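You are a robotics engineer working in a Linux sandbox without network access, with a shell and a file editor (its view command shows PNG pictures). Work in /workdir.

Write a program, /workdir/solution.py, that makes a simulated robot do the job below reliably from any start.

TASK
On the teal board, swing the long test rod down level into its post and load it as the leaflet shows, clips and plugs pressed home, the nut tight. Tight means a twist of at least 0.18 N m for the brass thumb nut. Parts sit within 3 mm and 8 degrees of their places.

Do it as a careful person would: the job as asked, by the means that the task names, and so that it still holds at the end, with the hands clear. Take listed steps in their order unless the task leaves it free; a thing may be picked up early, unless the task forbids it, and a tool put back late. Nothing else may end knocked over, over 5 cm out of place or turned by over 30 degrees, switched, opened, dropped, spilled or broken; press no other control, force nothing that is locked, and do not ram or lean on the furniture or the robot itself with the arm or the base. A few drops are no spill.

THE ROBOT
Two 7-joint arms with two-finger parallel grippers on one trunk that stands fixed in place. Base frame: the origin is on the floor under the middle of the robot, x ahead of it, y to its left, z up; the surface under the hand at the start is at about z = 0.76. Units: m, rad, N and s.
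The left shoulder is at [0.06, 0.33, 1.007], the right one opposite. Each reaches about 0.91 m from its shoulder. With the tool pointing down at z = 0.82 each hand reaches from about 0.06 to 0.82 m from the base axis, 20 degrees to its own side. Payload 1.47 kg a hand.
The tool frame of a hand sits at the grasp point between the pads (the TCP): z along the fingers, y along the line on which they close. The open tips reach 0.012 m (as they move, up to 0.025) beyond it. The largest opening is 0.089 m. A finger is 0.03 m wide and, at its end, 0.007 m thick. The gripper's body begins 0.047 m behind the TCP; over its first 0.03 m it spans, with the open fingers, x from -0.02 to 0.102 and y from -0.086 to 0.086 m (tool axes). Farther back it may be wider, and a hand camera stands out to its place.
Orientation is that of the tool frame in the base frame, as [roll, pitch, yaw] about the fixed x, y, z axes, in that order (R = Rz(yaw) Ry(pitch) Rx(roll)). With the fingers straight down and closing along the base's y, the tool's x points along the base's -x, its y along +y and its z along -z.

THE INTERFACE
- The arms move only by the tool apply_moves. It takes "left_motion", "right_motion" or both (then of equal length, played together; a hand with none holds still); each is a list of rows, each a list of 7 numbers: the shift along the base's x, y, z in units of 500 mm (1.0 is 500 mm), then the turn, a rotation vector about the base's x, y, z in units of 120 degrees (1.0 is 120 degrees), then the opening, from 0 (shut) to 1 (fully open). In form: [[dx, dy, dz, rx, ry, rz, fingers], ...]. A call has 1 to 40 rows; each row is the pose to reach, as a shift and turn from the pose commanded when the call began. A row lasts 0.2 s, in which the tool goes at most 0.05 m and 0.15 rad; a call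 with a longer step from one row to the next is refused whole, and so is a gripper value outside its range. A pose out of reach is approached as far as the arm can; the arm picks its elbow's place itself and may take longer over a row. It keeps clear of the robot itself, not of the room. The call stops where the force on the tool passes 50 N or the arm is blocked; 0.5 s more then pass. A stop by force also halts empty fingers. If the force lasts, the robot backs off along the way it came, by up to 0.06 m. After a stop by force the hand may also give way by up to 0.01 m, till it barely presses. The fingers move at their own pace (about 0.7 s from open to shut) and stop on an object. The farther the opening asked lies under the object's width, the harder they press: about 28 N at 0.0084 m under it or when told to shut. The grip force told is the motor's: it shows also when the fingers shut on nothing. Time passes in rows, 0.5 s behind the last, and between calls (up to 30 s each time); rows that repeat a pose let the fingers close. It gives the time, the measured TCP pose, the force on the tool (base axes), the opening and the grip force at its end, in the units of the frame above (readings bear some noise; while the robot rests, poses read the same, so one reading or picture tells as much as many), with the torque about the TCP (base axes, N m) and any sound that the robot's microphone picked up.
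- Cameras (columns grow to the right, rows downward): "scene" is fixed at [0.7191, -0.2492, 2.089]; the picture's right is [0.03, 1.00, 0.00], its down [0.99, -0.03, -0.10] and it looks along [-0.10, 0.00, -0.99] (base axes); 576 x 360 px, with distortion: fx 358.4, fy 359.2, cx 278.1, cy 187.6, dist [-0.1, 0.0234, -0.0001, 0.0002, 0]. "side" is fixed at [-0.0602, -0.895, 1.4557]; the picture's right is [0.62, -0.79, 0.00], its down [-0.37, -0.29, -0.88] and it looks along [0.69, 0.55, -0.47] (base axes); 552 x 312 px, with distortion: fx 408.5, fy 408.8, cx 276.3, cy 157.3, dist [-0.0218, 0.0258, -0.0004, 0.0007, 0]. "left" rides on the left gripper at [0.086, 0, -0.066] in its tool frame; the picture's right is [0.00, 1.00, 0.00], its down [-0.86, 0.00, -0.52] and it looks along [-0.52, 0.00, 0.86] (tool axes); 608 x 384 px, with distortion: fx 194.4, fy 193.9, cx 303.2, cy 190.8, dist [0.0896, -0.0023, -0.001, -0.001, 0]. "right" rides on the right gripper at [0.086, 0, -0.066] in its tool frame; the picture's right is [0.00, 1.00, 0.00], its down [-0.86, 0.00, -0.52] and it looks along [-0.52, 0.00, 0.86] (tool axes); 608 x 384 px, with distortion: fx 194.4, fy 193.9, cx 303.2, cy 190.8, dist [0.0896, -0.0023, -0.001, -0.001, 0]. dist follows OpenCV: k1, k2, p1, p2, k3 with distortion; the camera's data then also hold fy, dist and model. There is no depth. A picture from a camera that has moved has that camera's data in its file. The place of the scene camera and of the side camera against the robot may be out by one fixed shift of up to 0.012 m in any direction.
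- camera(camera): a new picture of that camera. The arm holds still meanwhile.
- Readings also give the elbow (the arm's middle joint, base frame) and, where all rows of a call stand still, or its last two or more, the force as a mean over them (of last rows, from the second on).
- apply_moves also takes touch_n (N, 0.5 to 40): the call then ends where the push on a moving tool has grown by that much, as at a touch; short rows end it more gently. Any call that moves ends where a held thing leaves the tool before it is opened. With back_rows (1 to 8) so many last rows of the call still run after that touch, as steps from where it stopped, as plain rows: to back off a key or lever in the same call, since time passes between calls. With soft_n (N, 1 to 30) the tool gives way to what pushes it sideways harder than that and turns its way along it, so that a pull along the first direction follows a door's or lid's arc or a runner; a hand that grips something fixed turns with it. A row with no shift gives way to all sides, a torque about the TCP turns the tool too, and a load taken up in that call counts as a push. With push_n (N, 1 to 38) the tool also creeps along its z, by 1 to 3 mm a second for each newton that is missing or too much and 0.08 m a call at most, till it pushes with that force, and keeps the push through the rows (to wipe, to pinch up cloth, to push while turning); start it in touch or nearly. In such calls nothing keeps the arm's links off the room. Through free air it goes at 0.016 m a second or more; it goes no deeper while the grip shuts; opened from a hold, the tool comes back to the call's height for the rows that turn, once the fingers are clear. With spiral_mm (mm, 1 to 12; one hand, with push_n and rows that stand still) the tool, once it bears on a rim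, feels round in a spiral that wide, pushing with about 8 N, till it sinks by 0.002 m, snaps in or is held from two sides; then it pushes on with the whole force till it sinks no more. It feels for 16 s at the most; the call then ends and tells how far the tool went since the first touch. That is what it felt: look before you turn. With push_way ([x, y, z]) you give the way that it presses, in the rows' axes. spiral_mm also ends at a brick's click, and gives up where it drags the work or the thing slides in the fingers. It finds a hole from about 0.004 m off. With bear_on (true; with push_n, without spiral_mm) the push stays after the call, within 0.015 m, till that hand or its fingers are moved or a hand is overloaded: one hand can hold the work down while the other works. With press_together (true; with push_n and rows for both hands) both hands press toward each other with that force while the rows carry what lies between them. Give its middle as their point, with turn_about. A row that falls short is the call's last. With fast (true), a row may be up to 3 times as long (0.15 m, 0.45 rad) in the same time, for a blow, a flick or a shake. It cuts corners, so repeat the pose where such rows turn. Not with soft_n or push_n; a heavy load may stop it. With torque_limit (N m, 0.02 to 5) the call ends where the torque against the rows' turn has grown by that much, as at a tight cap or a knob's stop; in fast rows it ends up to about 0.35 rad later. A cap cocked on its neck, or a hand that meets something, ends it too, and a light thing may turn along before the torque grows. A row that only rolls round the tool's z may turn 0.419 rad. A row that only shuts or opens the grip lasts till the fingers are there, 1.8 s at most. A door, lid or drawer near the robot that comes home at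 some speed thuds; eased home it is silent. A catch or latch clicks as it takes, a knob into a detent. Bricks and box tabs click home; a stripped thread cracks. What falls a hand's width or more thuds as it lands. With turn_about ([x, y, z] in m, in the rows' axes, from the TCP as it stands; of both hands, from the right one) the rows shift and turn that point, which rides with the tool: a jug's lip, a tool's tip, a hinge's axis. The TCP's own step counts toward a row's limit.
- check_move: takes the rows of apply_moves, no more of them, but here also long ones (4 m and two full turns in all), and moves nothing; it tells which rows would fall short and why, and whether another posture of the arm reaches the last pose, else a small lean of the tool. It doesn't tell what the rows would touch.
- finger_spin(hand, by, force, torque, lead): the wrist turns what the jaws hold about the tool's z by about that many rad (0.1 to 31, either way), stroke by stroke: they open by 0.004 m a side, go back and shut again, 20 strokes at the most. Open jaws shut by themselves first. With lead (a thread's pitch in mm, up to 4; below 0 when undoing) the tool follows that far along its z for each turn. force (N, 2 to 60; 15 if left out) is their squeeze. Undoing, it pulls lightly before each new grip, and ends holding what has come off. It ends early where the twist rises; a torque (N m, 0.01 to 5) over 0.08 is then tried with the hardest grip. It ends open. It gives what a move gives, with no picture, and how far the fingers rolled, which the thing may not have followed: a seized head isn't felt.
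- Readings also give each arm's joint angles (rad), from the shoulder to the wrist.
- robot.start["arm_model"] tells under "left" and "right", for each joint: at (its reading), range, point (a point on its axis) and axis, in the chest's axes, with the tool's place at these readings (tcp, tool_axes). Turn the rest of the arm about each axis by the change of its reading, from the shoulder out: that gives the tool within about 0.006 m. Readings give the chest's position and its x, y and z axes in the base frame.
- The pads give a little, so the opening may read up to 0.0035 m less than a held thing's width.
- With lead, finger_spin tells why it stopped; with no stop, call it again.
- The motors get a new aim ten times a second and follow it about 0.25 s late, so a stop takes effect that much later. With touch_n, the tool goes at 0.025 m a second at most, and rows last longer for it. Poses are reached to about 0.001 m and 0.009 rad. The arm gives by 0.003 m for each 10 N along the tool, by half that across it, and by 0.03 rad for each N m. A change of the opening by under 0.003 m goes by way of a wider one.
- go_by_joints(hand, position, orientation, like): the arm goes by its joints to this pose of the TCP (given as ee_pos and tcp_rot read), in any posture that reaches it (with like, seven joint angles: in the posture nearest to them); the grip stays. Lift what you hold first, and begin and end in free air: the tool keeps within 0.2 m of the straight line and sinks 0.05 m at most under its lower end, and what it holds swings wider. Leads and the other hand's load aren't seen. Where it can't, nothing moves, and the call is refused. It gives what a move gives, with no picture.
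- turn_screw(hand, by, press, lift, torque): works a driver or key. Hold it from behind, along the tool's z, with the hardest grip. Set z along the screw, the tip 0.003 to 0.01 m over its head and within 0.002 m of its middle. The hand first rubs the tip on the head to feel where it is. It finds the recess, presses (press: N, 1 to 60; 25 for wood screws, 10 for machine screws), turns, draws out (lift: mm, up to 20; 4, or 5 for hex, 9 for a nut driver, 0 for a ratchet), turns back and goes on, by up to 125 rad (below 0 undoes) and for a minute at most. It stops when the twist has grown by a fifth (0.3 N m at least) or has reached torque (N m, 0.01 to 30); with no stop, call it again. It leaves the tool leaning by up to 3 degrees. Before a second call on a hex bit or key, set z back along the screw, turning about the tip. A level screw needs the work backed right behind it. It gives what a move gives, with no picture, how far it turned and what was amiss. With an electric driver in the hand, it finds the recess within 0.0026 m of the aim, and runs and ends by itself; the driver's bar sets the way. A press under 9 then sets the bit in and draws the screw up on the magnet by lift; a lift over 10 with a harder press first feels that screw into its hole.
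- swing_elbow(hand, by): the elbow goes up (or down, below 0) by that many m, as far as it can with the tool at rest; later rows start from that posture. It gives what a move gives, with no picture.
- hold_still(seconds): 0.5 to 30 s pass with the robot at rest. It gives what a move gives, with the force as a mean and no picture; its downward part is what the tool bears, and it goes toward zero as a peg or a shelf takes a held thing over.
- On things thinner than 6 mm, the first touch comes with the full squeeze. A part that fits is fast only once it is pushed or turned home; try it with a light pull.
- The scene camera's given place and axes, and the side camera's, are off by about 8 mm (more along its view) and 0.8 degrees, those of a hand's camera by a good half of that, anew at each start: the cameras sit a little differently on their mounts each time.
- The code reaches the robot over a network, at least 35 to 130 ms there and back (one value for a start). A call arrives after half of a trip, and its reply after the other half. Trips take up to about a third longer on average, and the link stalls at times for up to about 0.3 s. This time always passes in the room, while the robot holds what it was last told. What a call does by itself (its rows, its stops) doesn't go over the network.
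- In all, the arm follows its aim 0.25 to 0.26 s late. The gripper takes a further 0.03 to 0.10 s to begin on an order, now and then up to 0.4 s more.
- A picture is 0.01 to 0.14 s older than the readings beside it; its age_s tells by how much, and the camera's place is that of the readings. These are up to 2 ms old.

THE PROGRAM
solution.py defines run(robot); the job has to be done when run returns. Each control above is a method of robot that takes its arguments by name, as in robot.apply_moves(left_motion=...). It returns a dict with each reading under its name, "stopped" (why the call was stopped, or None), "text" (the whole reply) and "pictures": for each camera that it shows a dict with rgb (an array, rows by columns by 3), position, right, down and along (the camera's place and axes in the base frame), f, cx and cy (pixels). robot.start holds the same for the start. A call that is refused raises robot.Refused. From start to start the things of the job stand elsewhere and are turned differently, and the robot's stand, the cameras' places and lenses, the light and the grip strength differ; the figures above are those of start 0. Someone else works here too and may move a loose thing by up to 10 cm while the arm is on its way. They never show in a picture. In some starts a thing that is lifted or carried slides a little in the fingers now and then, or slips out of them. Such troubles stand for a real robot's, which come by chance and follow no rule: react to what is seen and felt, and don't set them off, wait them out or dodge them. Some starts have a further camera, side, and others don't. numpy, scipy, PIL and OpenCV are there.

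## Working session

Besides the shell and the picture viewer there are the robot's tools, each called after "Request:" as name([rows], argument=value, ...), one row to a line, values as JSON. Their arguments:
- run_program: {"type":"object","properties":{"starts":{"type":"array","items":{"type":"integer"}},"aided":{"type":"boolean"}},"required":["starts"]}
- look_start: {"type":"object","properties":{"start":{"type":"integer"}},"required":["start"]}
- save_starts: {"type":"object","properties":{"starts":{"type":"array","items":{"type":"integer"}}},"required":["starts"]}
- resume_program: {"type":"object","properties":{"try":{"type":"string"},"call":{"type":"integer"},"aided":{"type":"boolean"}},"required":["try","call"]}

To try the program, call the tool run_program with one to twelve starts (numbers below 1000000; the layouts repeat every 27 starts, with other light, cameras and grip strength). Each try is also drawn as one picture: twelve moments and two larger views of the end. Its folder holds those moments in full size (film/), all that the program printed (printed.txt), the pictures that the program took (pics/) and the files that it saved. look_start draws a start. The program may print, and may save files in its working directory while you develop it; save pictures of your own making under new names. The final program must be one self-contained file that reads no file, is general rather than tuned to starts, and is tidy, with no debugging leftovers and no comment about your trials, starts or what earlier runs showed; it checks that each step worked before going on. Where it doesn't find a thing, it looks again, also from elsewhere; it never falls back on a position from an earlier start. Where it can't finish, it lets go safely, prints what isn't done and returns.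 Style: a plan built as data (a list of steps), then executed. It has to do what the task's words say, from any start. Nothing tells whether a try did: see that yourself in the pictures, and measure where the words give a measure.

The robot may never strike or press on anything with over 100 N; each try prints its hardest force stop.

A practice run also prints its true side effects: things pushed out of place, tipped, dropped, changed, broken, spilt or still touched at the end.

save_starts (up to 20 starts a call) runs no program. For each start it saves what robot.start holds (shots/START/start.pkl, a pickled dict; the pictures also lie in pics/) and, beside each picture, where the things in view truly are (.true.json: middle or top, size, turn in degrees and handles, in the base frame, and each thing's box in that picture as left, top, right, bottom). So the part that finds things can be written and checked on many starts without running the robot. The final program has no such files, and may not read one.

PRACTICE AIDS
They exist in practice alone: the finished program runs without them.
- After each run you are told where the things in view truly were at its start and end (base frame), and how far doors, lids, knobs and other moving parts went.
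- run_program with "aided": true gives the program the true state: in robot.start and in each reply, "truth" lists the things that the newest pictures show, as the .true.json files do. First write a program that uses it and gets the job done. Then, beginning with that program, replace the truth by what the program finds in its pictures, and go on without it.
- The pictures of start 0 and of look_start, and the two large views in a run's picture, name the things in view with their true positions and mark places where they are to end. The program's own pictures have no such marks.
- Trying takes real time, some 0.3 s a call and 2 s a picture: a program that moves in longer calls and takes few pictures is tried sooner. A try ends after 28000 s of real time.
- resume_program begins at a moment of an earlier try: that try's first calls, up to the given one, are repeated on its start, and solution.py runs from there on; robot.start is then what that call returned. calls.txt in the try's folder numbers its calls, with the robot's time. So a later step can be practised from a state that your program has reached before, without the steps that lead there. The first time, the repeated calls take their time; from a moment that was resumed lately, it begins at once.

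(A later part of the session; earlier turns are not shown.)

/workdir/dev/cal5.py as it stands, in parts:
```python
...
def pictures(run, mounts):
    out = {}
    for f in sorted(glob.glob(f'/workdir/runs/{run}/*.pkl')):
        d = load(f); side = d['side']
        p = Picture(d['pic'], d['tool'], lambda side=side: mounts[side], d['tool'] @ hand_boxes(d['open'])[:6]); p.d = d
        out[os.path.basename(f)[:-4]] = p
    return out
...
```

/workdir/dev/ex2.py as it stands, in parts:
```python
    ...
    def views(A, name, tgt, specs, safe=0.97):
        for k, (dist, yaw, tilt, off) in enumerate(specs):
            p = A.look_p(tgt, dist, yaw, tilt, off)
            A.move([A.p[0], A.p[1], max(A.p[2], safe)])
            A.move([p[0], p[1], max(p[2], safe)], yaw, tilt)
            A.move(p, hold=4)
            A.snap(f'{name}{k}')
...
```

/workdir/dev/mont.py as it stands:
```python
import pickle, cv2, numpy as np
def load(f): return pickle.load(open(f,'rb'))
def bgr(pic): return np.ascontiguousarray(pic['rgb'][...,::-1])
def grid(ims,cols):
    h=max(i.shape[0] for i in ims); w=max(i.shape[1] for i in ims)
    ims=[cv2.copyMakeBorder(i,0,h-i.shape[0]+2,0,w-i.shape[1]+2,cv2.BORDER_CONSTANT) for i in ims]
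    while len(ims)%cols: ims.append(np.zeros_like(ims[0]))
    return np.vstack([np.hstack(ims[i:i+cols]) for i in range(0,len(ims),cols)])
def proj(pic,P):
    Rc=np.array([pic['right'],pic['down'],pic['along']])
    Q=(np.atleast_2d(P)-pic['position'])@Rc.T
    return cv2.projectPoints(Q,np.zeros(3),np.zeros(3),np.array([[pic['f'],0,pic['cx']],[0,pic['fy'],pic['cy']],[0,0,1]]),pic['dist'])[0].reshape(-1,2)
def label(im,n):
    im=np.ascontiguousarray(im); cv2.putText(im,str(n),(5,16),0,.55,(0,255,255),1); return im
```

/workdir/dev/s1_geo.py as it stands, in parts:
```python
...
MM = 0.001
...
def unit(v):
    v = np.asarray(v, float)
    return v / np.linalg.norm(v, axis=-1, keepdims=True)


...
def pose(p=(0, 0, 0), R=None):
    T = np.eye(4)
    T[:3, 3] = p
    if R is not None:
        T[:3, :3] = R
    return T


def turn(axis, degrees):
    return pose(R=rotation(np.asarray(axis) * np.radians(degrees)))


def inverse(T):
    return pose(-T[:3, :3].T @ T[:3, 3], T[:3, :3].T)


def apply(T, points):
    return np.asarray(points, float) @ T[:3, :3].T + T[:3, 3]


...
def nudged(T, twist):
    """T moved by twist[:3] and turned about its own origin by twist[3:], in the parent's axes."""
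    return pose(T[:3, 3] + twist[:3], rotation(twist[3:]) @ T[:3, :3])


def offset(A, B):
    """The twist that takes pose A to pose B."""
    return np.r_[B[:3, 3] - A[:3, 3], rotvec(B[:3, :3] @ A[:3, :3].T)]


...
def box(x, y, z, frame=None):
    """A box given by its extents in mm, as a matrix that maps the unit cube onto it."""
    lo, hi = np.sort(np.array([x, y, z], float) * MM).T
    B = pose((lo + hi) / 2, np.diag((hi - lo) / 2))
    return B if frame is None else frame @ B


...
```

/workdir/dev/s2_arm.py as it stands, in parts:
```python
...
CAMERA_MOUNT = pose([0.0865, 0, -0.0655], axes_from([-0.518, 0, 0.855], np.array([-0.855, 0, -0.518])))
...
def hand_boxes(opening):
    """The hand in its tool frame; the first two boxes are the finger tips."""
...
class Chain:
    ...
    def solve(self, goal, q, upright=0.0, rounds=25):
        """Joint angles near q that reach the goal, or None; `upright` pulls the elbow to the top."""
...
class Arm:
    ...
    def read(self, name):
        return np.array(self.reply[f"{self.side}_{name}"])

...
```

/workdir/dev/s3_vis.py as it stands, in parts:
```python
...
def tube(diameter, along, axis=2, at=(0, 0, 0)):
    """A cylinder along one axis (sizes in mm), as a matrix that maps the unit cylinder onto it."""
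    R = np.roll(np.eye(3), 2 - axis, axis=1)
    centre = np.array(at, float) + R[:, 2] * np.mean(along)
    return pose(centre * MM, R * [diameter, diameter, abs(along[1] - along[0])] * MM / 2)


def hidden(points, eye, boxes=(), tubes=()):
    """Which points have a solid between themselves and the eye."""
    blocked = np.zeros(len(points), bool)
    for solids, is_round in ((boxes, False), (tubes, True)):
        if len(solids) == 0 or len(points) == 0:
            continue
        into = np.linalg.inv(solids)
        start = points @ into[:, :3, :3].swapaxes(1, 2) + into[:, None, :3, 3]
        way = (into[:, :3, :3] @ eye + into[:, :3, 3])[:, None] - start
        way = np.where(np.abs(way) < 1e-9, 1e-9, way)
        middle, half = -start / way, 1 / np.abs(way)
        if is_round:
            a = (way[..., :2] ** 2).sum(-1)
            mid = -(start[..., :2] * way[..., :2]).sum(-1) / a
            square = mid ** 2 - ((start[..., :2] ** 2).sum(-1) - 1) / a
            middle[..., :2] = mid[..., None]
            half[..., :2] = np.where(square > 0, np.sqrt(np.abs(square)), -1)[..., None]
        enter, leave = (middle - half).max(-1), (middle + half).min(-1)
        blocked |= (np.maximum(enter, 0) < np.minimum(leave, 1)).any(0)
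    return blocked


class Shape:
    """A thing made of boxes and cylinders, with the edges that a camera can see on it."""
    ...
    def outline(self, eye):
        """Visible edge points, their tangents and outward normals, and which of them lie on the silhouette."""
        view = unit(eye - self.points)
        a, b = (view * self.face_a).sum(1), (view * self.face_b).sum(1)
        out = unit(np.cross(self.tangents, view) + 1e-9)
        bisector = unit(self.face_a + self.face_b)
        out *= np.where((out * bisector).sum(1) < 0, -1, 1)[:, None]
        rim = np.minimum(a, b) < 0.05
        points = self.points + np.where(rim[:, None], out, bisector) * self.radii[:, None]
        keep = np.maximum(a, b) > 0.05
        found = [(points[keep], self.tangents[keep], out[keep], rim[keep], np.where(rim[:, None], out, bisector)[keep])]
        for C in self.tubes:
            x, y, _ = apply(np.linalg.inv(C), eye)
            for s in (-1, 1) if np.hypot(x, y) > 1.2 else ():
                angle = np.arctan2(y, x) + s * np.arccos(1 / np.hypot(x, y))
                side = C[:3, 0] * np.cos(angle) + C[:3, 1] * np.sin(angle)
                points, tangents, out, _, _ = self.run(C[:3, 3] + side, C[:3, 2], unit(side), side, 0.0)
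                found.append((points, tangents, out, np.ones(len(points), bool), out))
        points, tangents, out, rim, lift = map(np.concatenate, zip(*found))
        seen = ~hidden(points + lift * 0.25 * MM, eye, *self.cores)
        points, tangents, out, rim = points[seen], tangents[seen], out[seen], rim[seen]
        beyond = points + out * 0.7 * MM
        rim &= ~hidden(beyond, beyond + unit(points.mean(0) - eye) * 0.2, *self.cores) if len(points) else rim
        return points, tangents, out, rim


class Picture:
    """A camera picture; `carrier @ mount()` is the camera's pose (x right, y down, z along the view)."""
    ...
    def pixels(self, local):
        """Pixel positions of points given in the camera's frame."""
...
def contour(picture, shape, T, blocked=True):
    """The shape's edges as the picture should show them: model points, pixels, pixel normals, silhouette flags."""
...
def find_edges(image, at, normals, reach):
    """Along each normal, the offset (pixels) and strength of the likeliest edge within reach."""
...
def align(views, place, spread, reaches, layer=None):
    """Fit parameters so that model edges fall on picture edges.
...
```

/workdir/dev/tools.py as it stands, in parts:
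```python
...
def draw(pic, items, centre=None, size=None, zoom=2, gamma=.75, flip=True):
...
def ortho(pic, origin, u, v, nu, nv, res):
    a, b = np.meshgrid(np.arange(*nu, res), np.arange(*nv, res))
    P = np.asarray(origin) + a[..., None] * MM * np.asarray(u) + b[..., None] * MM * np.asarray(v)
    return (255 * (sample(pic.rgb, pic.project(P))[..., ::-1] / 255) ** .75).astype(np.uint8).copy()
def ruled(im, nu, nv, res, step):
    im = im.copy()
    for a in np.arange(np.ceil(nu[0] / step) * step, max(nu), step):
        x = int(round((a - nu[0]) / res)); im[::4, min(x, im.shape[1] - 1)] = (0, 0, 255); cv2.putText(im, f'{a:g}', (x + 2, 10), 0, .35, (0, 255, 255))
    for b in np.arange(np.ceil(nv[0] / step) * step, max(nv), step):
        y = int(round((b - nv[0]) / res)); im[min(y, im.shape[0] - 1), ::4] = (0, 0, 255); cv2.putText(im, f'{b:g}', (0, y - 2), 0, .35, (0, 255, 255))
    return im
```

View /workdir/view/a.png

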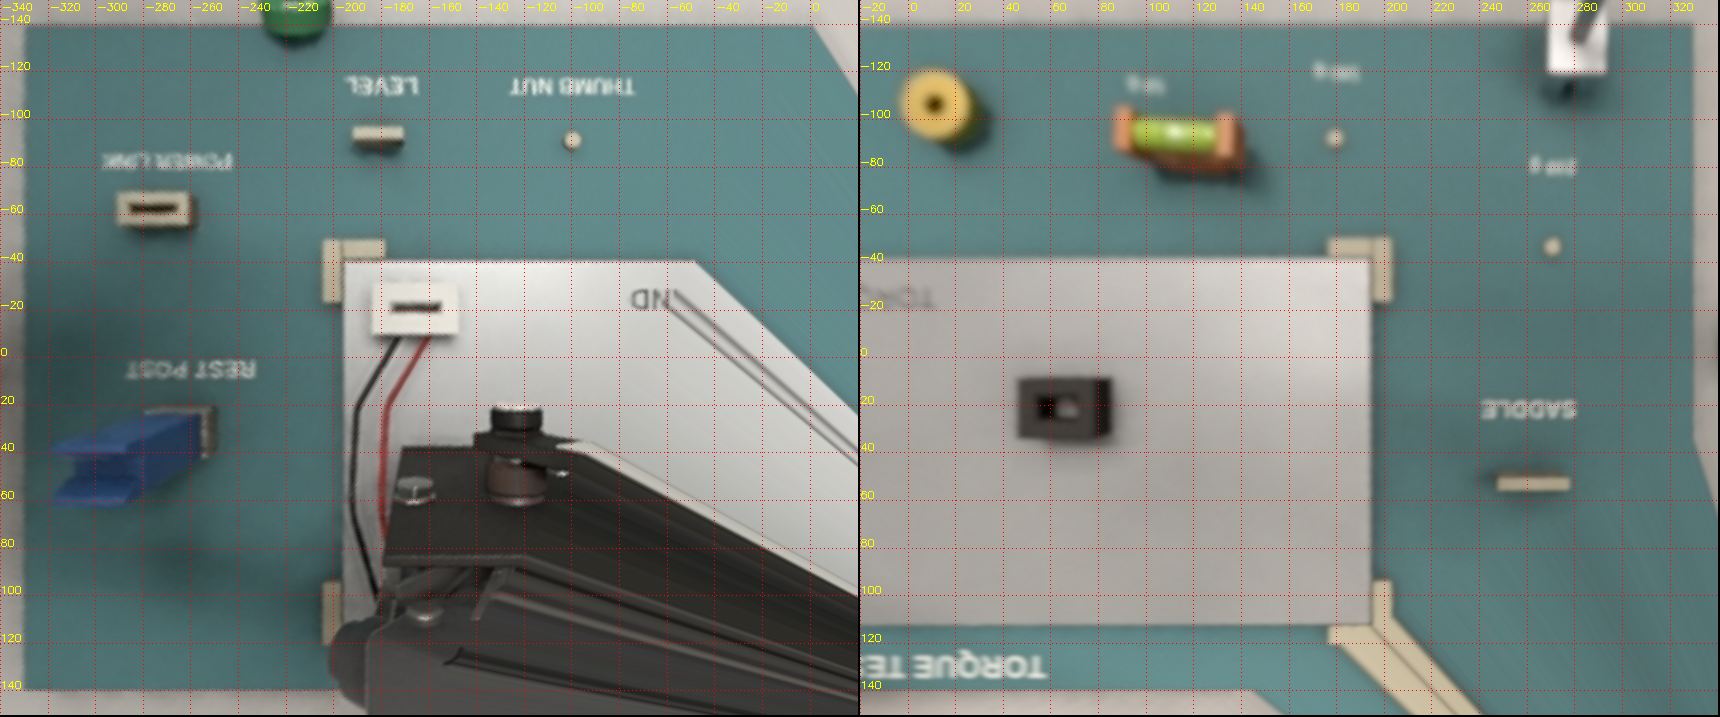

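```bash
cd /workdir/dev
cat > dims.py <<'E'
from cal5 import *
def solids(s): return np.concatenate([s.boxes, s.tubes] + [[m for _, m in s.loopsrc]] * bool(s.loopsrc))
def mk(boxes=(), tubes=(), loops=(), **k):
    s = Shape(boxes, tubes, loops, **k); s.loopsrc = list(loops); return s
def owner(s, pts):
    S = solids(s); nb, nt = len(s.boxes), len(s.tubes)
    rnd = np.array([False] * nb + [True] * nt + [k == 'ring' for k, _ in s.loopsrc])
    U = np.array([apply(np.linalg.inv(M), pts) for M in S]); H = np.linalg.norm(S[:, :3, :3], axis=1)[:, None]
    D = (np.abs(U) - 1) * H
    r = (np.hypot(U[..., 0], U[..., 1]) - 1) * H[..., 0]
    A = np.sort(np.abs(D), 2)
    d = np.where(rnd[:, None], np.abs(r) + np.maximum(D[..., 2], 0) + .05 * np.abs(D[..., 2]).clip(0, .002), np.hypot(A[..., 0], A[..., 1]) + np.maximum(D.max(2), 0))
    for j in range(nb + nt, len(S)): d[j] += np.abs(U[j, :, 2] - 1) * H[j, 0, 2]
    k = d.argmin(0); return k, U[k, np.arange(len(pts))]
def fitdims(build, p0, pics, reaches=(4, 3, 2, 2, 1.5, 1.5), fixed=(), mounts=None, prior=3.0, verbose=True):
    """build(p) -> list of (shape, pose or callable(pic)); p in mm / degrees. mounts: also refine these."""
    p = dict(p0)
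    if mounts:
        M0 = dict(mounts)
        for s in {q.d['side'] for q in pics}:
            for i in range(6): p[f'{s[0]}{i}'] = p0.get(f'{s[0]}{i}', 0.0)
    keys = [k for k in p if k not in fixed]; start = dict(p)
    def cam(q, p):
        if not mounts: return q.camera
        s = q.d['side']; return q.carrier @ nudged(M0[s], np.array([p[f'{s[0]}{i}'] for i in range(6)]) * MM)
    for reach in reaches:
        if mounts:
            for q in pics: mounts[q.d['side']] = inverse(q.carrier) @ cam(q, p)
        items = build(types.SimpleNamespace(**p)); alts = [build(types.SimpleNamespace(**dict(p, **{k: p[k] + .01}))) for k in keys]
        Js, ms, ws = [], [], []
        for q in pics:
            for j, (s, T) in enumerate(items):
                Tq = T(q) if callable(T) else T
                if Tq is None: continue
                pts, at, n, rim = contour(q, s, Tq, not getattr(s, 'own', False))
                if len(pts) < 3: continue
                m, st = find_edges(q.tones, at, n, reach); k, U = owner(s, pts)
                cols = []
                for key, alt in zip(keys, alts):
                    s2, T2 = alt[j]; S2 = solids(s2)[k]; T2 = T2(q) if callable(T2) else T2
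                    P2 = np.einsum('nij,nj->ni', S2[:, :3, :3], U) + S2[:, :3, 3]
                    cols.append(((q.pixels(apply(inverse(cam(q, dict(p, **{key: p[key] + .01}))) @ T2, P2)) - at) * n).sum(1) / .01)
                Js.append(np.array(cols).T); ms.append(m); ws.append(np.clip(st / 8, 0, 1) ** 2 * np.where(rim, 1, .5))
        J, m, w0 = np.vstack(Js), np.concatenate(ms), np.concatenate(ws); ch = np.zeros(len(keys)); dev = np.array([p[k] - start[k] for k in keys])
        for sc in (1, .5, .3, .2):
            w = w0 / (1 + ((m - J @ ch) / max(.35, reach * sc)) ** 2)
            H = J.T * w @ J + np.eye(len(keys)) / prior ** 2; ch = np.linalg.solve(H, J.T @ (w * m) - dev / prior ** 2)
        for k, c in zip(keys, ch): p[k] += c
    if mounts:
        for q in pics: mounts[q.d['side']] = inverse(q.carrier) @ cam(q, p)
    sd = np.sqrt(np.diag(np.linalg.inv(H)))
    if verbose: print(' '.join(f'{k}={p[k]:.2f}' + ('?' if s > .5 else '') for k, s in zip(keys, sd)), '| med', np.round(np.median(np.abs(m[w0 > .5])), 2), len(m))
    return p, build(types.SimpleNamespace(**p))
def pm(h, c=0): return (c - h / 2, c + h / 2)
E
cat > d1.py <<'E'
from dims import *
mounts=load('/workdir/runs/005_start12/mounts.pk'); P=pictures('005_start12',mounts); B=pose(P['Rov0'].d['B'])
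rel=np.array([offset(CAMERA_MOUNT,inverse(q.carrier)@Picture(q.d['pic']).carrier) for q in P.values()])*1000; print(rel.mean(0).round(2),rel.std(0).round(2))
stand=B@np.array([box((28,112),(-175,-95),(776,925)),box((40,105),(-120,-10),(890,985))])
for q in P.values(): q.blockers=np.concatenate([q.blockers,stand])
def build(p):
    bx=[box((-140,140),(-330,330),(760,772)),box(pm(150,p.px),pm(390,p.py),(772,p.pz)),
        box(pm(p.sw,p.sx),pm(p.sl,p.sy),(p.pz,p.sz)),box(pm(p.ww,p.wx),pm(p.wl,p.wy),(p.pz,p.wz)),
        box(pm(p.hw,p.hx),pm(p.hl,p.hy),(772,p.hz)),box(pm(p.aw,p.ax),pm(p.al,p.ay),(772,p.az)),box(pm(p.bw,p.bx),pm(p.bl,p.by),(772,p.bz)),
        box(pm(p.cw,p.cx),pm(p.cl,p.cy),(772,p.cz))]
    for sx in (-1,1):
        for sy in (-1,1):
            bx+= [box((35+sx*p.k1,35+sx*p.k2),(sy*p.k3,sy*p.k4),(772,p.kz)),box((35+sx*p.k5,35+sx*p.k2),(sy*p.k4,sy*p.k6),(772,p.kz))]
    tb=[tube(p.gd,(772,p.gz),at=(x,y,0)) for x,y in [(p.g1x,p.g1y),(p.g3x,p.g3y),(p.g4x,p.g4y)]]
    lp=[('face',box(pm(p.siw,p.sx),pm(p.sil,p.sy),(p.pz,p.sz))),('face',box(pm(p.wiw,p.wx),pm(p.wil,p.wy),(p.pz,p.wz))),('face',box(pm(p.hiw,p.hx),pm(p.hil,p.hy),(772,p.hz)))]
    return [(mk(bx,tb,lp,spacing=3),B@pose([p.ox*MM,p.oy*MM,0])@turn(Z,p.oa/10))]
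p0=dict(ox=0,oy=0,oa=0,px=35,py=0,pz=776,sw=24,sx=20,sl=30,sy=70,sz=787,siw=10,sil=16,ww=20,wx=-20,wl=34,wy=-160,wz=787,wiw=4,wil=20,hw=13,hx=-60,hl=29,hy=-270,hz=783,hiw=4,hil=20,
  aw=4,ax=-90,al=20,ay=-178,az=784,bw=4,bx=50,bl=28,by=265,bz=786,cw=18,cx=30,cl=23,cy=-260,cz=783,k1=75.5,k2=83.5,k3=176,k4=195.5,k5=58,k6=203.5,kz=775,gd=7,gz=774,g1x=-90,g1y=-99,g3x=-90,g3y=180,g4x=-45,g4y=270)
p,items=fitdims(build,p0,list(P.values()),mounts=mounts,reaches=(4,4,3,3,2,2,1.5,1.5))
pickle.dump(mounts,open('/workdir/runs/005_start12/mounts2.pk','wb'))
cv2.imwrite('../view/a.png',grid([draw(P[n],items,zoom=1.5) for n in ['sock0','sock1','post1','Lov1']],2))
E
time python3 d1.py
```

```text
[ 0.24 -0.1  -0.41  0.01  1.1  -0.4 ] [0.42 0.32 0.36 0.72 0.78 0.64]Traceback (most recent call last):
  File "/workdir/dev/d1.py", line 19, in <module>
    p,items=fitdims(build,p0,list(P.values()),mounts=mounts,reaches=(4,4,3,3,2,2,1.5,1.5))
            ~~~~~~~^^^^^^^^^^^^^^^^^^^^^^^^^^^^^^^^^^^^^^^^^^^^^^^^^^^^^^^^^^^^^^^^^^^^^^^
  File "/workdir/dev/dims.py", line 35, in fitdims
    pts, at, n, rim = contour(q, s, Tq, not getattr(s, 'own', False))
                      ~~~~~~~^^^^^^^^^^^^^^^^^^^^^^^^^^^^^^^^^^^^^^^^
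  File "<string>", line 161, in contour
  File "<string>", line 98, in outline
  File "<string>", line 19, in hidden
ValueError: matmul: Input operand 1 has a mismatch in its core dimension 0, with gufunc signature (n?,k),(k,m?)->(n?,m?) (size 1420 is different from 3)

real	0m1.414s
user	0m1.340s
sys	0m0.261s
```

View /workdir/view/a.png

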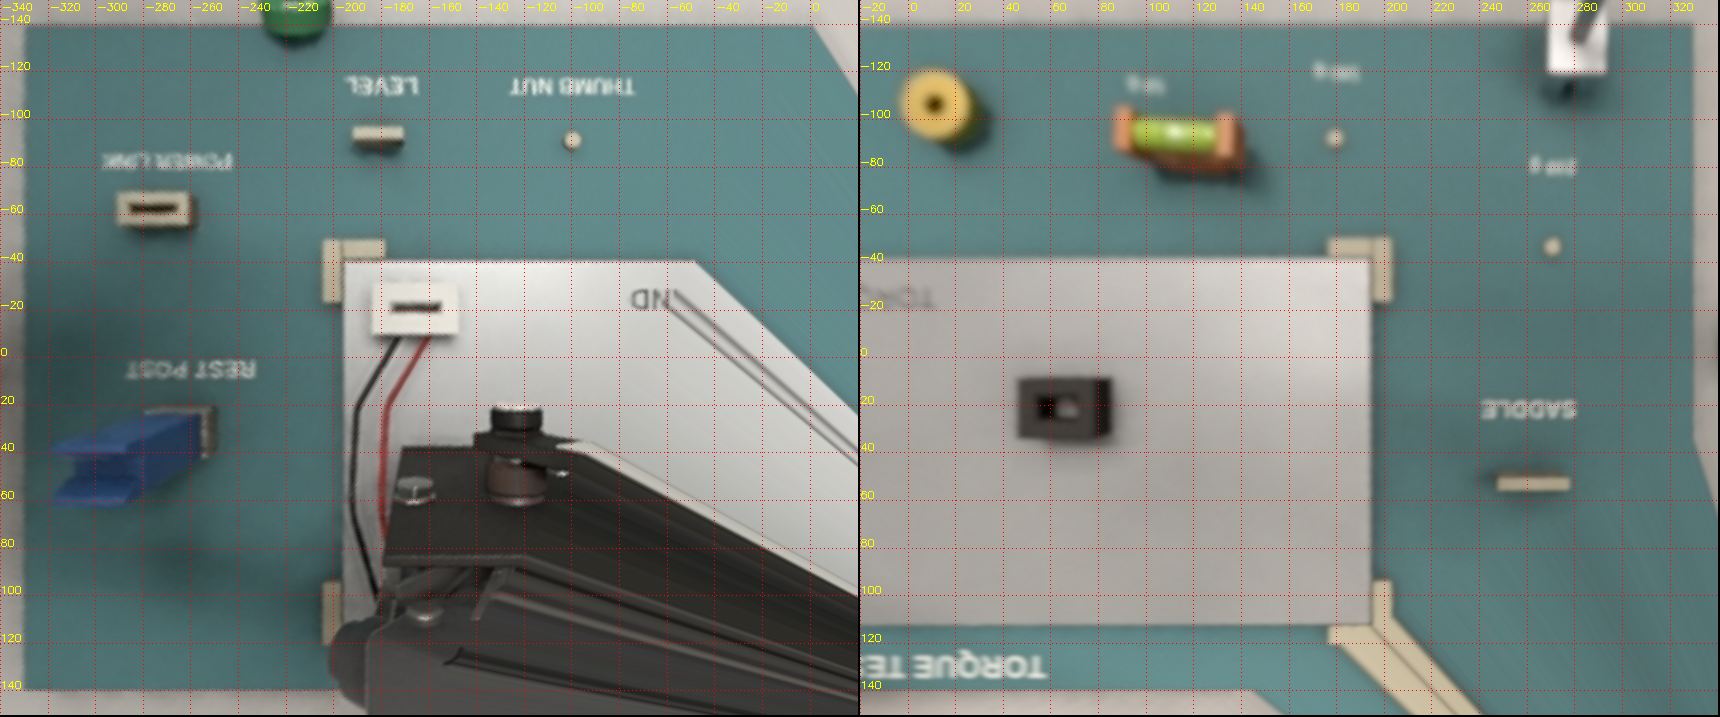

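```bash
cd /workdir/dev; python3 - <<'E'
from tools import *
rel=[]
for s in range(40):
    d=load(f'/workdir/shots/{s}/start.pkl')
    for side in ('left','right'):
        T=pose(d[side+'_ee_pos'],Rotation.from_euler('xyz',d[side+'_tcp_rot']).as_matrix())
        M=inverse(T)@Picture(d['pictures'][side]).carrier; rel.append(np.r_[M[:3,3]*1000,M[:3,2]])
rel=np.array(rel); print(rel.mean(0).round(4),rel.std(0).round(4))
E
python3 - <<'E'
s=open('s3_vis.py').read()
s=s.replace("way = (into[:, :3, :3] @ eye + into[:, :3, 3])[:, None] - start","way = (eye - points) @ into[:, :3, :3].swapaxes(1, 2)")
s=s.replace("beyond + unit(points.mean(0) - eye) * 0.2, *self.cores) if len(points) else rim","2 * beyond - eye, *self.cores)")
open('s3_vis.py','w').write(s)
s=open('cal5.py').read()
s=s.replace("p = Picture(d['pic'], d['tool'], lambda side=side: mounts[side], d['tool'] @ hand_boxes(d['open'])[:6]); p.d = d","tool = Picture(d['pic']).carrier @ inverse(CAMERA_MOUNT)\n        p = Picture(d['pic'], tool, lambda side=side: mounts[side], tool @ hand_boxes(d['open'])[:6]); p.d = d")
open('cal5.py','w').write(s)
E
```

```text
[ 8.64480e+01 -4.44000e-02 -6.57931e+01 -5.17100e-01 -2.00000e-04
  8.55900e-01] [4.387e-01 3.605e-01 6.055e-01 7.000e-04 1.000e-03 4.000e-04]
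```

```bash
cd /workdir/dev; sed -i 's/^CAMERA_MOUNT = .*/CAMERA_MOUNT = pose([0.0865, 0, -0.0658], axes_from([-0.5171, 0, 0.8559], np.array([-0.8559, 0, -0.5171])))/' s2_arm.py; python3 cal5.py 005_start12 | tail -4; cat >> d1.py <<'E'
s,T=items[0]
for mode in ('camera','reading'):
    out=[]
    for n,q in P.items():
        C=q.camera if mode=='camera' else q.d['tool']@q.mount()
        x=align([(q,s)],lambda x,i: inverse(nudged(C,x))@T,[.002]*3+[.003]*3,(2,1.5,1.5)); out.append(x*1000)
    print(mode,np.std(out,0).round(2),np.median(np.abs(out),0).round(2))
E
time python3 d1.py
```

```text
left [-3.85  0.38  3.28  3.56  4.02 -6.39]
left [-3.54  0.39  5.02  3.5   2.88 -6.45]
right [-6.18  0.75  0.86 -0.36  7.78  2.83]
right [-6.19  0.62  1.21 -0.99  8.6   2.52]
[-0.  0.  0. -0.  0.  0.] [0. 0. 0. 0. 0. 0.]
ox=0.06 oy=-0.21 oa=-0.26 px=34.72 py=-0.17 pz=778.06 sw=24.57 sx=19.76 sl=30.21 sy=74.07 sz=791.65 siw=8.27? sil=15.93? ww=20.27 wx=-20.45 wl=34.29 wy=-165.18 wz=792.23 wiw=4.43 wil=19.17? hw=12.76 hx=-60.45 hl=28.10 hy=-270.05 hz=785.56 hiw=3.76 hil=18.95? aw=4.48 ax=-90.40 al=19.75 ay=-180.43 az=786.33 bw=4.63 bx=50.08 bl=27.82 by=260.06 bz=790.13 cw=17.92 cx=29.69 cl=23.91 cy=-260.25 cz=787.96 k1=76.09 k2=83.67 k3=177.55 k4=196.31 k5=57.70 k6=203.54 kz=777.15 gd=6.62 gz=775.66 g1x=-90.45 g1y=-100.17 g3x=-90.18 g3y=179.59 g4x=-44.80 g4y=270.05 r0=-0.15 r1=0.03 r2=0.07 r3=0.29 r4=0.40 r5=0.79 l0=0.02 l1=-0.29 l2=0.24 l3=-0.74 l4=0.09 l5=-0.08 | med 0.27 18316
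camera [0.45 0.56 0.31 1.17 1.82 0.88] [0.25 0.33 0.21 0.6  1.08 0.58]
reading [0.46 0.48 0.41 1.13 1.88 0.88] [0.28 0.35 0.23 0.69 1.2  0.65]
real	0m18.079s
user	0m18.877s
sys	0m0.390s
```

View /workdir/view/a.png

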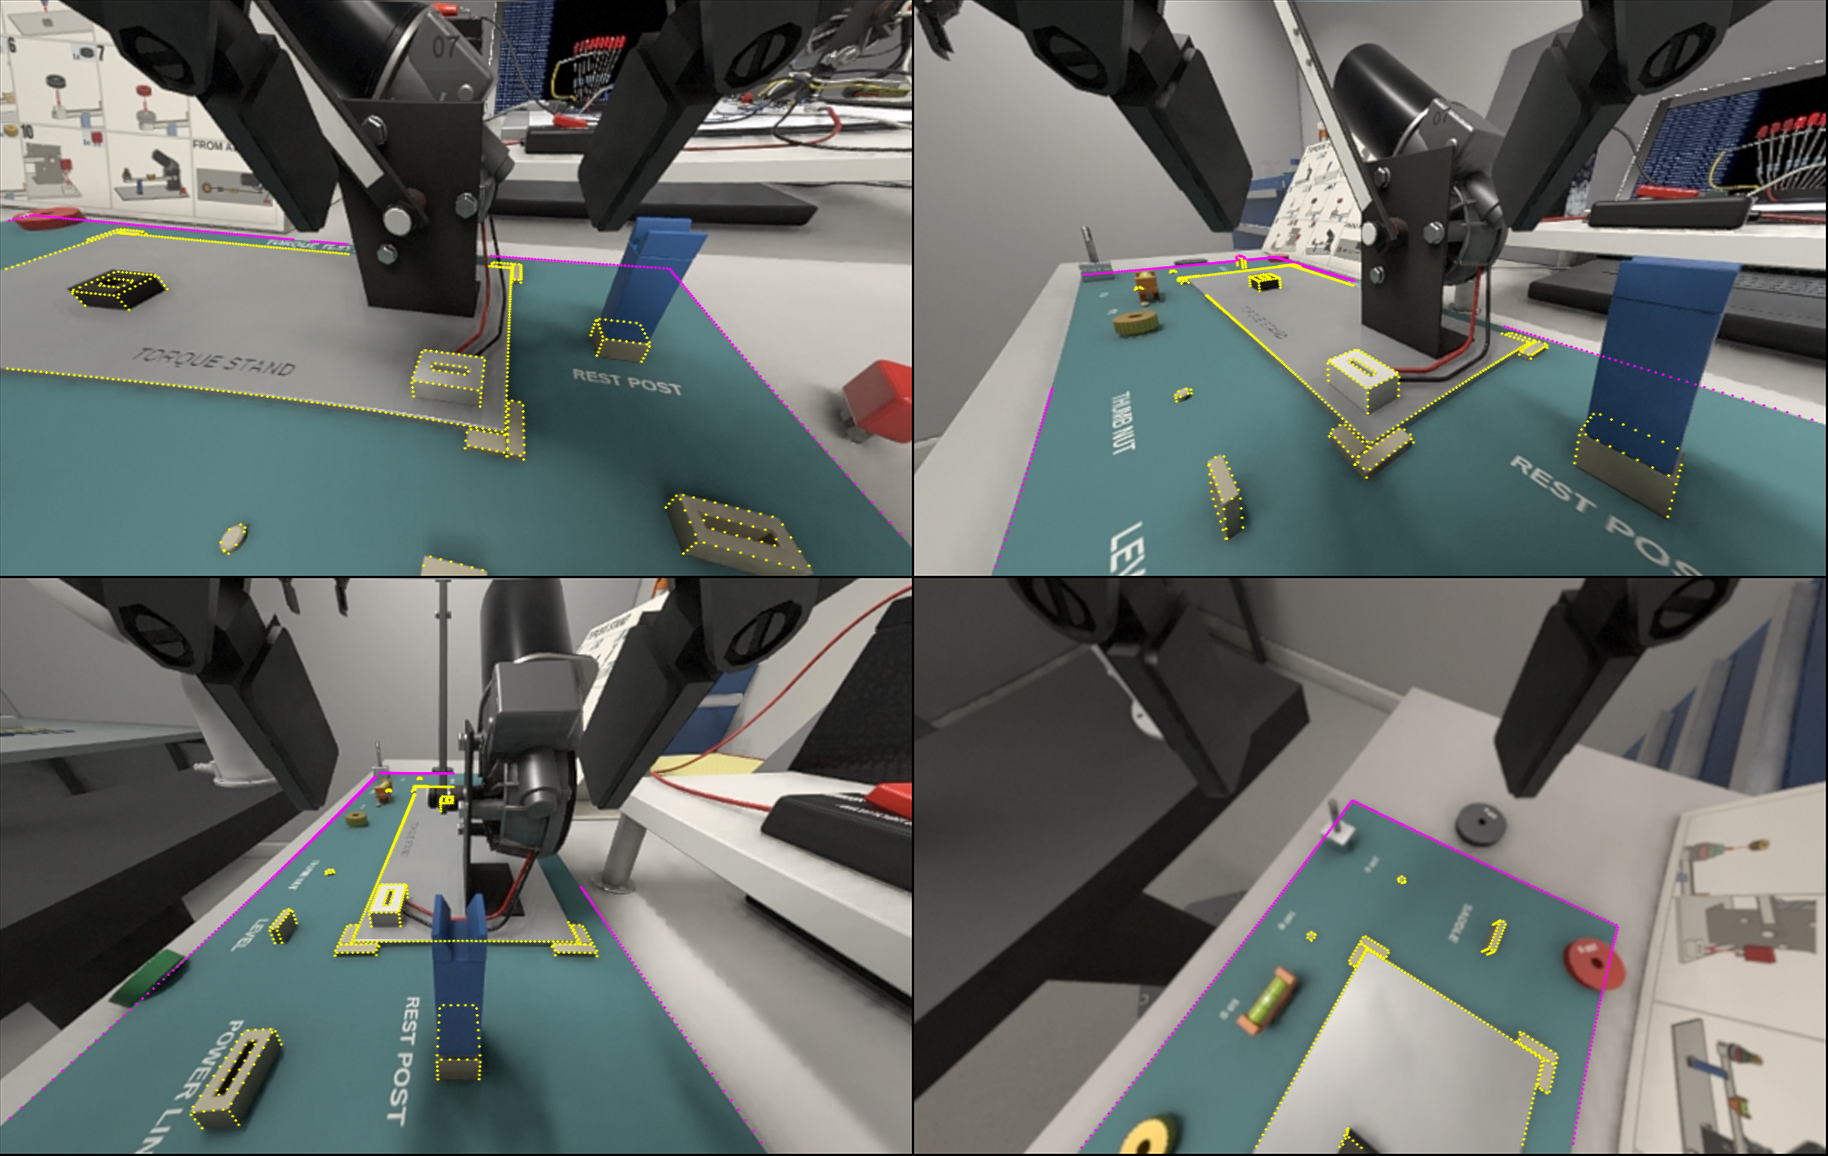

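```bash
cd /workdir/dev
cat > d2.py <<'E'
from dims import *
mounts=load('/workdir/runs/005_start12/mounts2.pk'); P=pictures('005_start12',mounts); B=pose(P['Rov0'].d['B'])
exec(open('d1.py').read().split("def build(p):")[1].join(["def build(p):",""]).split("p,items=")[0])
p0.update(dict(px=35,py=0,pz=778,sw=24.5,sx=20,sl=30.2,sy=74.5,sz=792,ww=20.3,wx=-20.2,wl=34.3,wy=-165,wz=792,wiw=4.4,wil=19.2,hw=12.8,hx=-60.2,hl=28.1,hy=-270,hz=785.6,az=786.3,ay=-180.2,bz=790,by=260,cz=788,cl=24,k1=76,k2=83.7,k3=177.5,k4=196.3,k5=57.7,kz=777,gz=775.7,gd=6.6,g1y=-100))
bs,_=build(types.SimpleNamespace(**p0))[0]
stand=B@np.array([box((28,112),(-175,-95),(776,925)),box((40,105),(-120,-10),(890,985))])
for q in P.values():
    b=q.blockers; q.blockers=np.concatenate([q.blockers,stand]); C=q.camera
    x=align([(q,bs)],lambda x,i: inverse(nudged(C,x))@B,[.0004]*3+[.001]*3,(2,1.5)); q.carrier=nudged(C,x)@inverse(q.mount()); q.blockers=b
pickle.dump({n:q.carrier for n,q in P.items()},open('/workdir/runs/005_start12/carriers.pk','wb'))
at=lambda p,z: pose([p.x*MM,p.y*MM,z*MM])@turn(Z,p.a)
ims=[]
def go(name,build,p0,views,size=(130,130),**k):
    print(name,end=': '); p,items=fitdims(build,p0,[P[v] for v in views],**k)
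    for v in views[:4]: ims.append(label(draw(P[v],items,items[0][1][:3,3],size,290/size[0]),v))
go('nut',lambda p:[(mk(tubes=[tube(p.d,pm(p.h))],loops=[('ring',tube(p.b,pm(p.h)))]),at(p,772+p.h/2))],dict(x=395,y=-7,a=0,d=24.6,h=14,b=8.4),['nut0','nut1','nut2'],fixed=['a'])
go('large',lambda p:[(mk(tubes=[tube(p.d,pm(p.h))],loops=[('ring',tube(p.b,pm(p.h)))]),at(p,760+p.h/2))],dict(x=493,y=345,a=0,d=50,h=12,b=8.6),['large0'],fixed=['a','h'],size=(150,150))
go('small',lambda p:[(mk(tubes=[tube(p.d,pm(p.h))],loops=[('ring',tube(p.b,pm(p.h)))]),at(p,p.z)@turn(Y,p.t))],dict(x=350,y=-245,z=774,a=0,t=-45,d=29,h=10,b=8.6),['small0','small1','small2'],reaches=(6,4,3,2,2,1.5))
go('level',lambda p:[(mk([box(pm(p.l),pm(p.w),(p.z1-14.5,p.z2-14.5))]+[box((s*p.l/2,s*p.e),pm(p.w),(p.z2-14.5,p.z3-14.5)) for s in (1,-1)]+[box(pm(p.jl),(s*p.j1,s*p.j2),(-14.5,p.z1-14.5)) for s in (1,-1)],[tube(p.vd,pm(2*p.e),0,(0,0,p.vz-14.5))],rounding=.7),at(p,786.5))],
   dict(x=411,y=94,a=-94,l=44,w=16,z1=12,z2=17.5,z3=29,e=16,jl=22,j1=3,j2=7.5,vd=10.5,vz=23.5),['level0','level1','level2','level3'],size=(150,150))
go('plug',lambda p:[(mk([box(pm(p.l),pm(p.w),(p.z1-18,p.z2-18))],rounding=1.6),at(p,778)),(mk([box((s*p.p1,s*p.p2),pm(p.pw),(-18,-6.5)) for s in (1,-1)]),at(p,778))],
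   dict(x=504,y=-390,a=154,l=28,w=13,z1=12,z2=36,p1=2.8,p2=9,pw=3),['plug1','plug2','plug3','plug0'])
go('saddle',lambda p:[(mk([box(pm(p.l),pm(p.w),(p.z1-34.5,p.z2-34.5))]+[box(pm(p.l),(s*p.j1,s*p.w/2),(-34.5,p.z1-34.5)) for s in (1,-1)],[tube(p.d,(p.z2-34.5,p.z3-34.5))]),at(p,806.5))],
   dict(x=373,y=246,a=-2,l=28,w=22,z1=16,z2=24,z3=69,j1=2.4,d=8),['saddle0','saddle1','saddle2','saddle3','saddle4'],size=(200,200))
go('post',lambda p:[(mk([box(pm(p.l),pm(p.w),(788-813.5,p.z1-813.5))]+[box(pm(p.l),(s*p.j1,s*p.w/2),(p.z1-813.5,p.z2-813.5)) for s in (1,-1)]),at(p,813.5))],
   dict(x=525,y=-290,a=-90,l=22,w=18,z1=842,z2=854,j1=5),['post0','post1','post2','sock1','sock0'],size=(170,170))
cv2.imwrite('../view/a.png',grid(ims,6))
E
python3 d2.py
```

```text
nut: x=394.81 y=-7.26 d=25.61 h=14.53 b=8.56 | med 0.22 324
large: x=492.92 y=345.66 d=52.60 b=9.76 | med 0.09 130
small: x=349.71 y=-245.03 z=774.31 a=-0.54 t=-44.13 d=29.88 h=9.33 b=8.80 | med 0.2 350
level: x=410.81 y=93.74 a=-93.69 l=44.02 w=15.68 z1=12.49 z2=18.67 z3=29.45 e=16.20 jl=20.31 j1=3.76 j2=7.95 vd=10.24 vz=23.59 | med 0.29 822
plug: x=503.81 y=-390.19 a=154.38 l=27.40 w=12.38 z1=13.07 z2=36.23 p1=2.94 p2=9.02 pw=2.81 | med 0.38 508
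saddle: x=372.84 y=246.21 a=-2.78 l=27.98 w=21.82 z1=16.99 z2=24.65 z3=69.01 j1=2.38 d=7.62 | med 0.46 1008
post: x=525.07 y=-290.24 a=-89.55 l=21.60 w=17.50 z1=842.23 z2=854.87 j1=6.44 | med 0.29 1073
```

View /workdir/view/a.png

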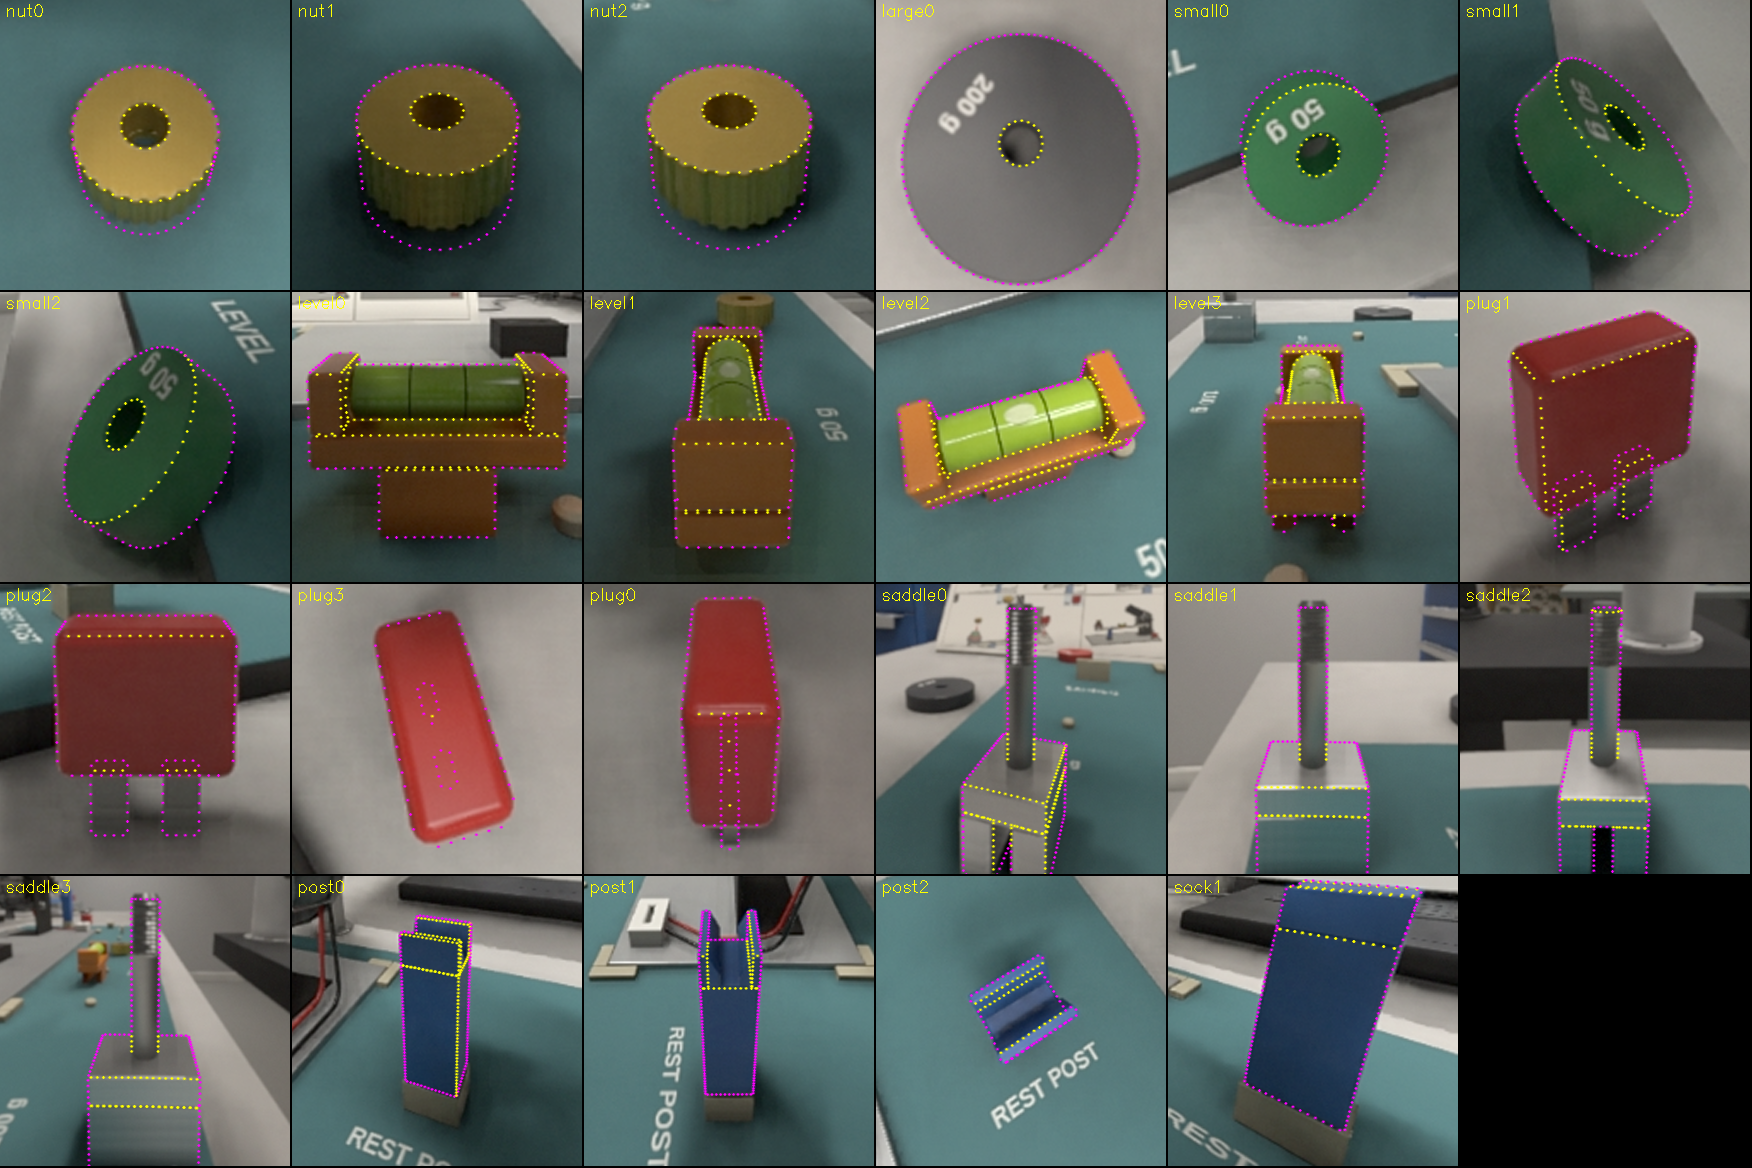

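```bash
cd /workdir/dev
cat > d3.py <<'E'
from dims import *
mounts=load('/workdir/runs/005_start12/mounts2.pk'); P=pictures('005_start12',mounts); B=P['Rov0'].d['B']
for n,c in load('/workdir/runs/005_start12/carriers.pk').items(): P[n].carrier=c
piv=B+[.018,-.135,.857]; u=np.array([0,np.cos(np.radians(54.8)),np.sin(np.radians(54.8))]); v=np.cross(X,u)
ims=[ruled(ortho(P[n],piv,u,v,(-20,330),(-20,20),.2),(-20,330),(-20,20),.2,10) for n in ['motor0','Rov0','Lov0']]
ims+=[ruled(ortho(P[n],piv+v*.006,u,X,(-20,330),(-15,15),.2),(-20,330),(-15,15),.2,10) for n in ['motor1']]
a=ruled(ortho(P['motor0'],B+[.07,0,0],Y,Z,(-230,40),(760,1020),.45),(-230,40),(760,1020),.45,20)
b=ruled(ortho(P['motor1'],B+[0,-.13,0],X,Z,(-60,210),(760,1020),.45),(-60,210),(760,1020),.45,20)
c=ruled(ortho(P['Rov0'],B+[0,0,.855],Y,X,(-330,0),(80,400),.6),(-330,0),(80,400),.6,20)
cv2.imwrite('../view/a.png',grid([np.vstack(ims),grid([a,b,c],3)],1)[:1340])
E
python3 d3.py
```

```text
(no output)
```

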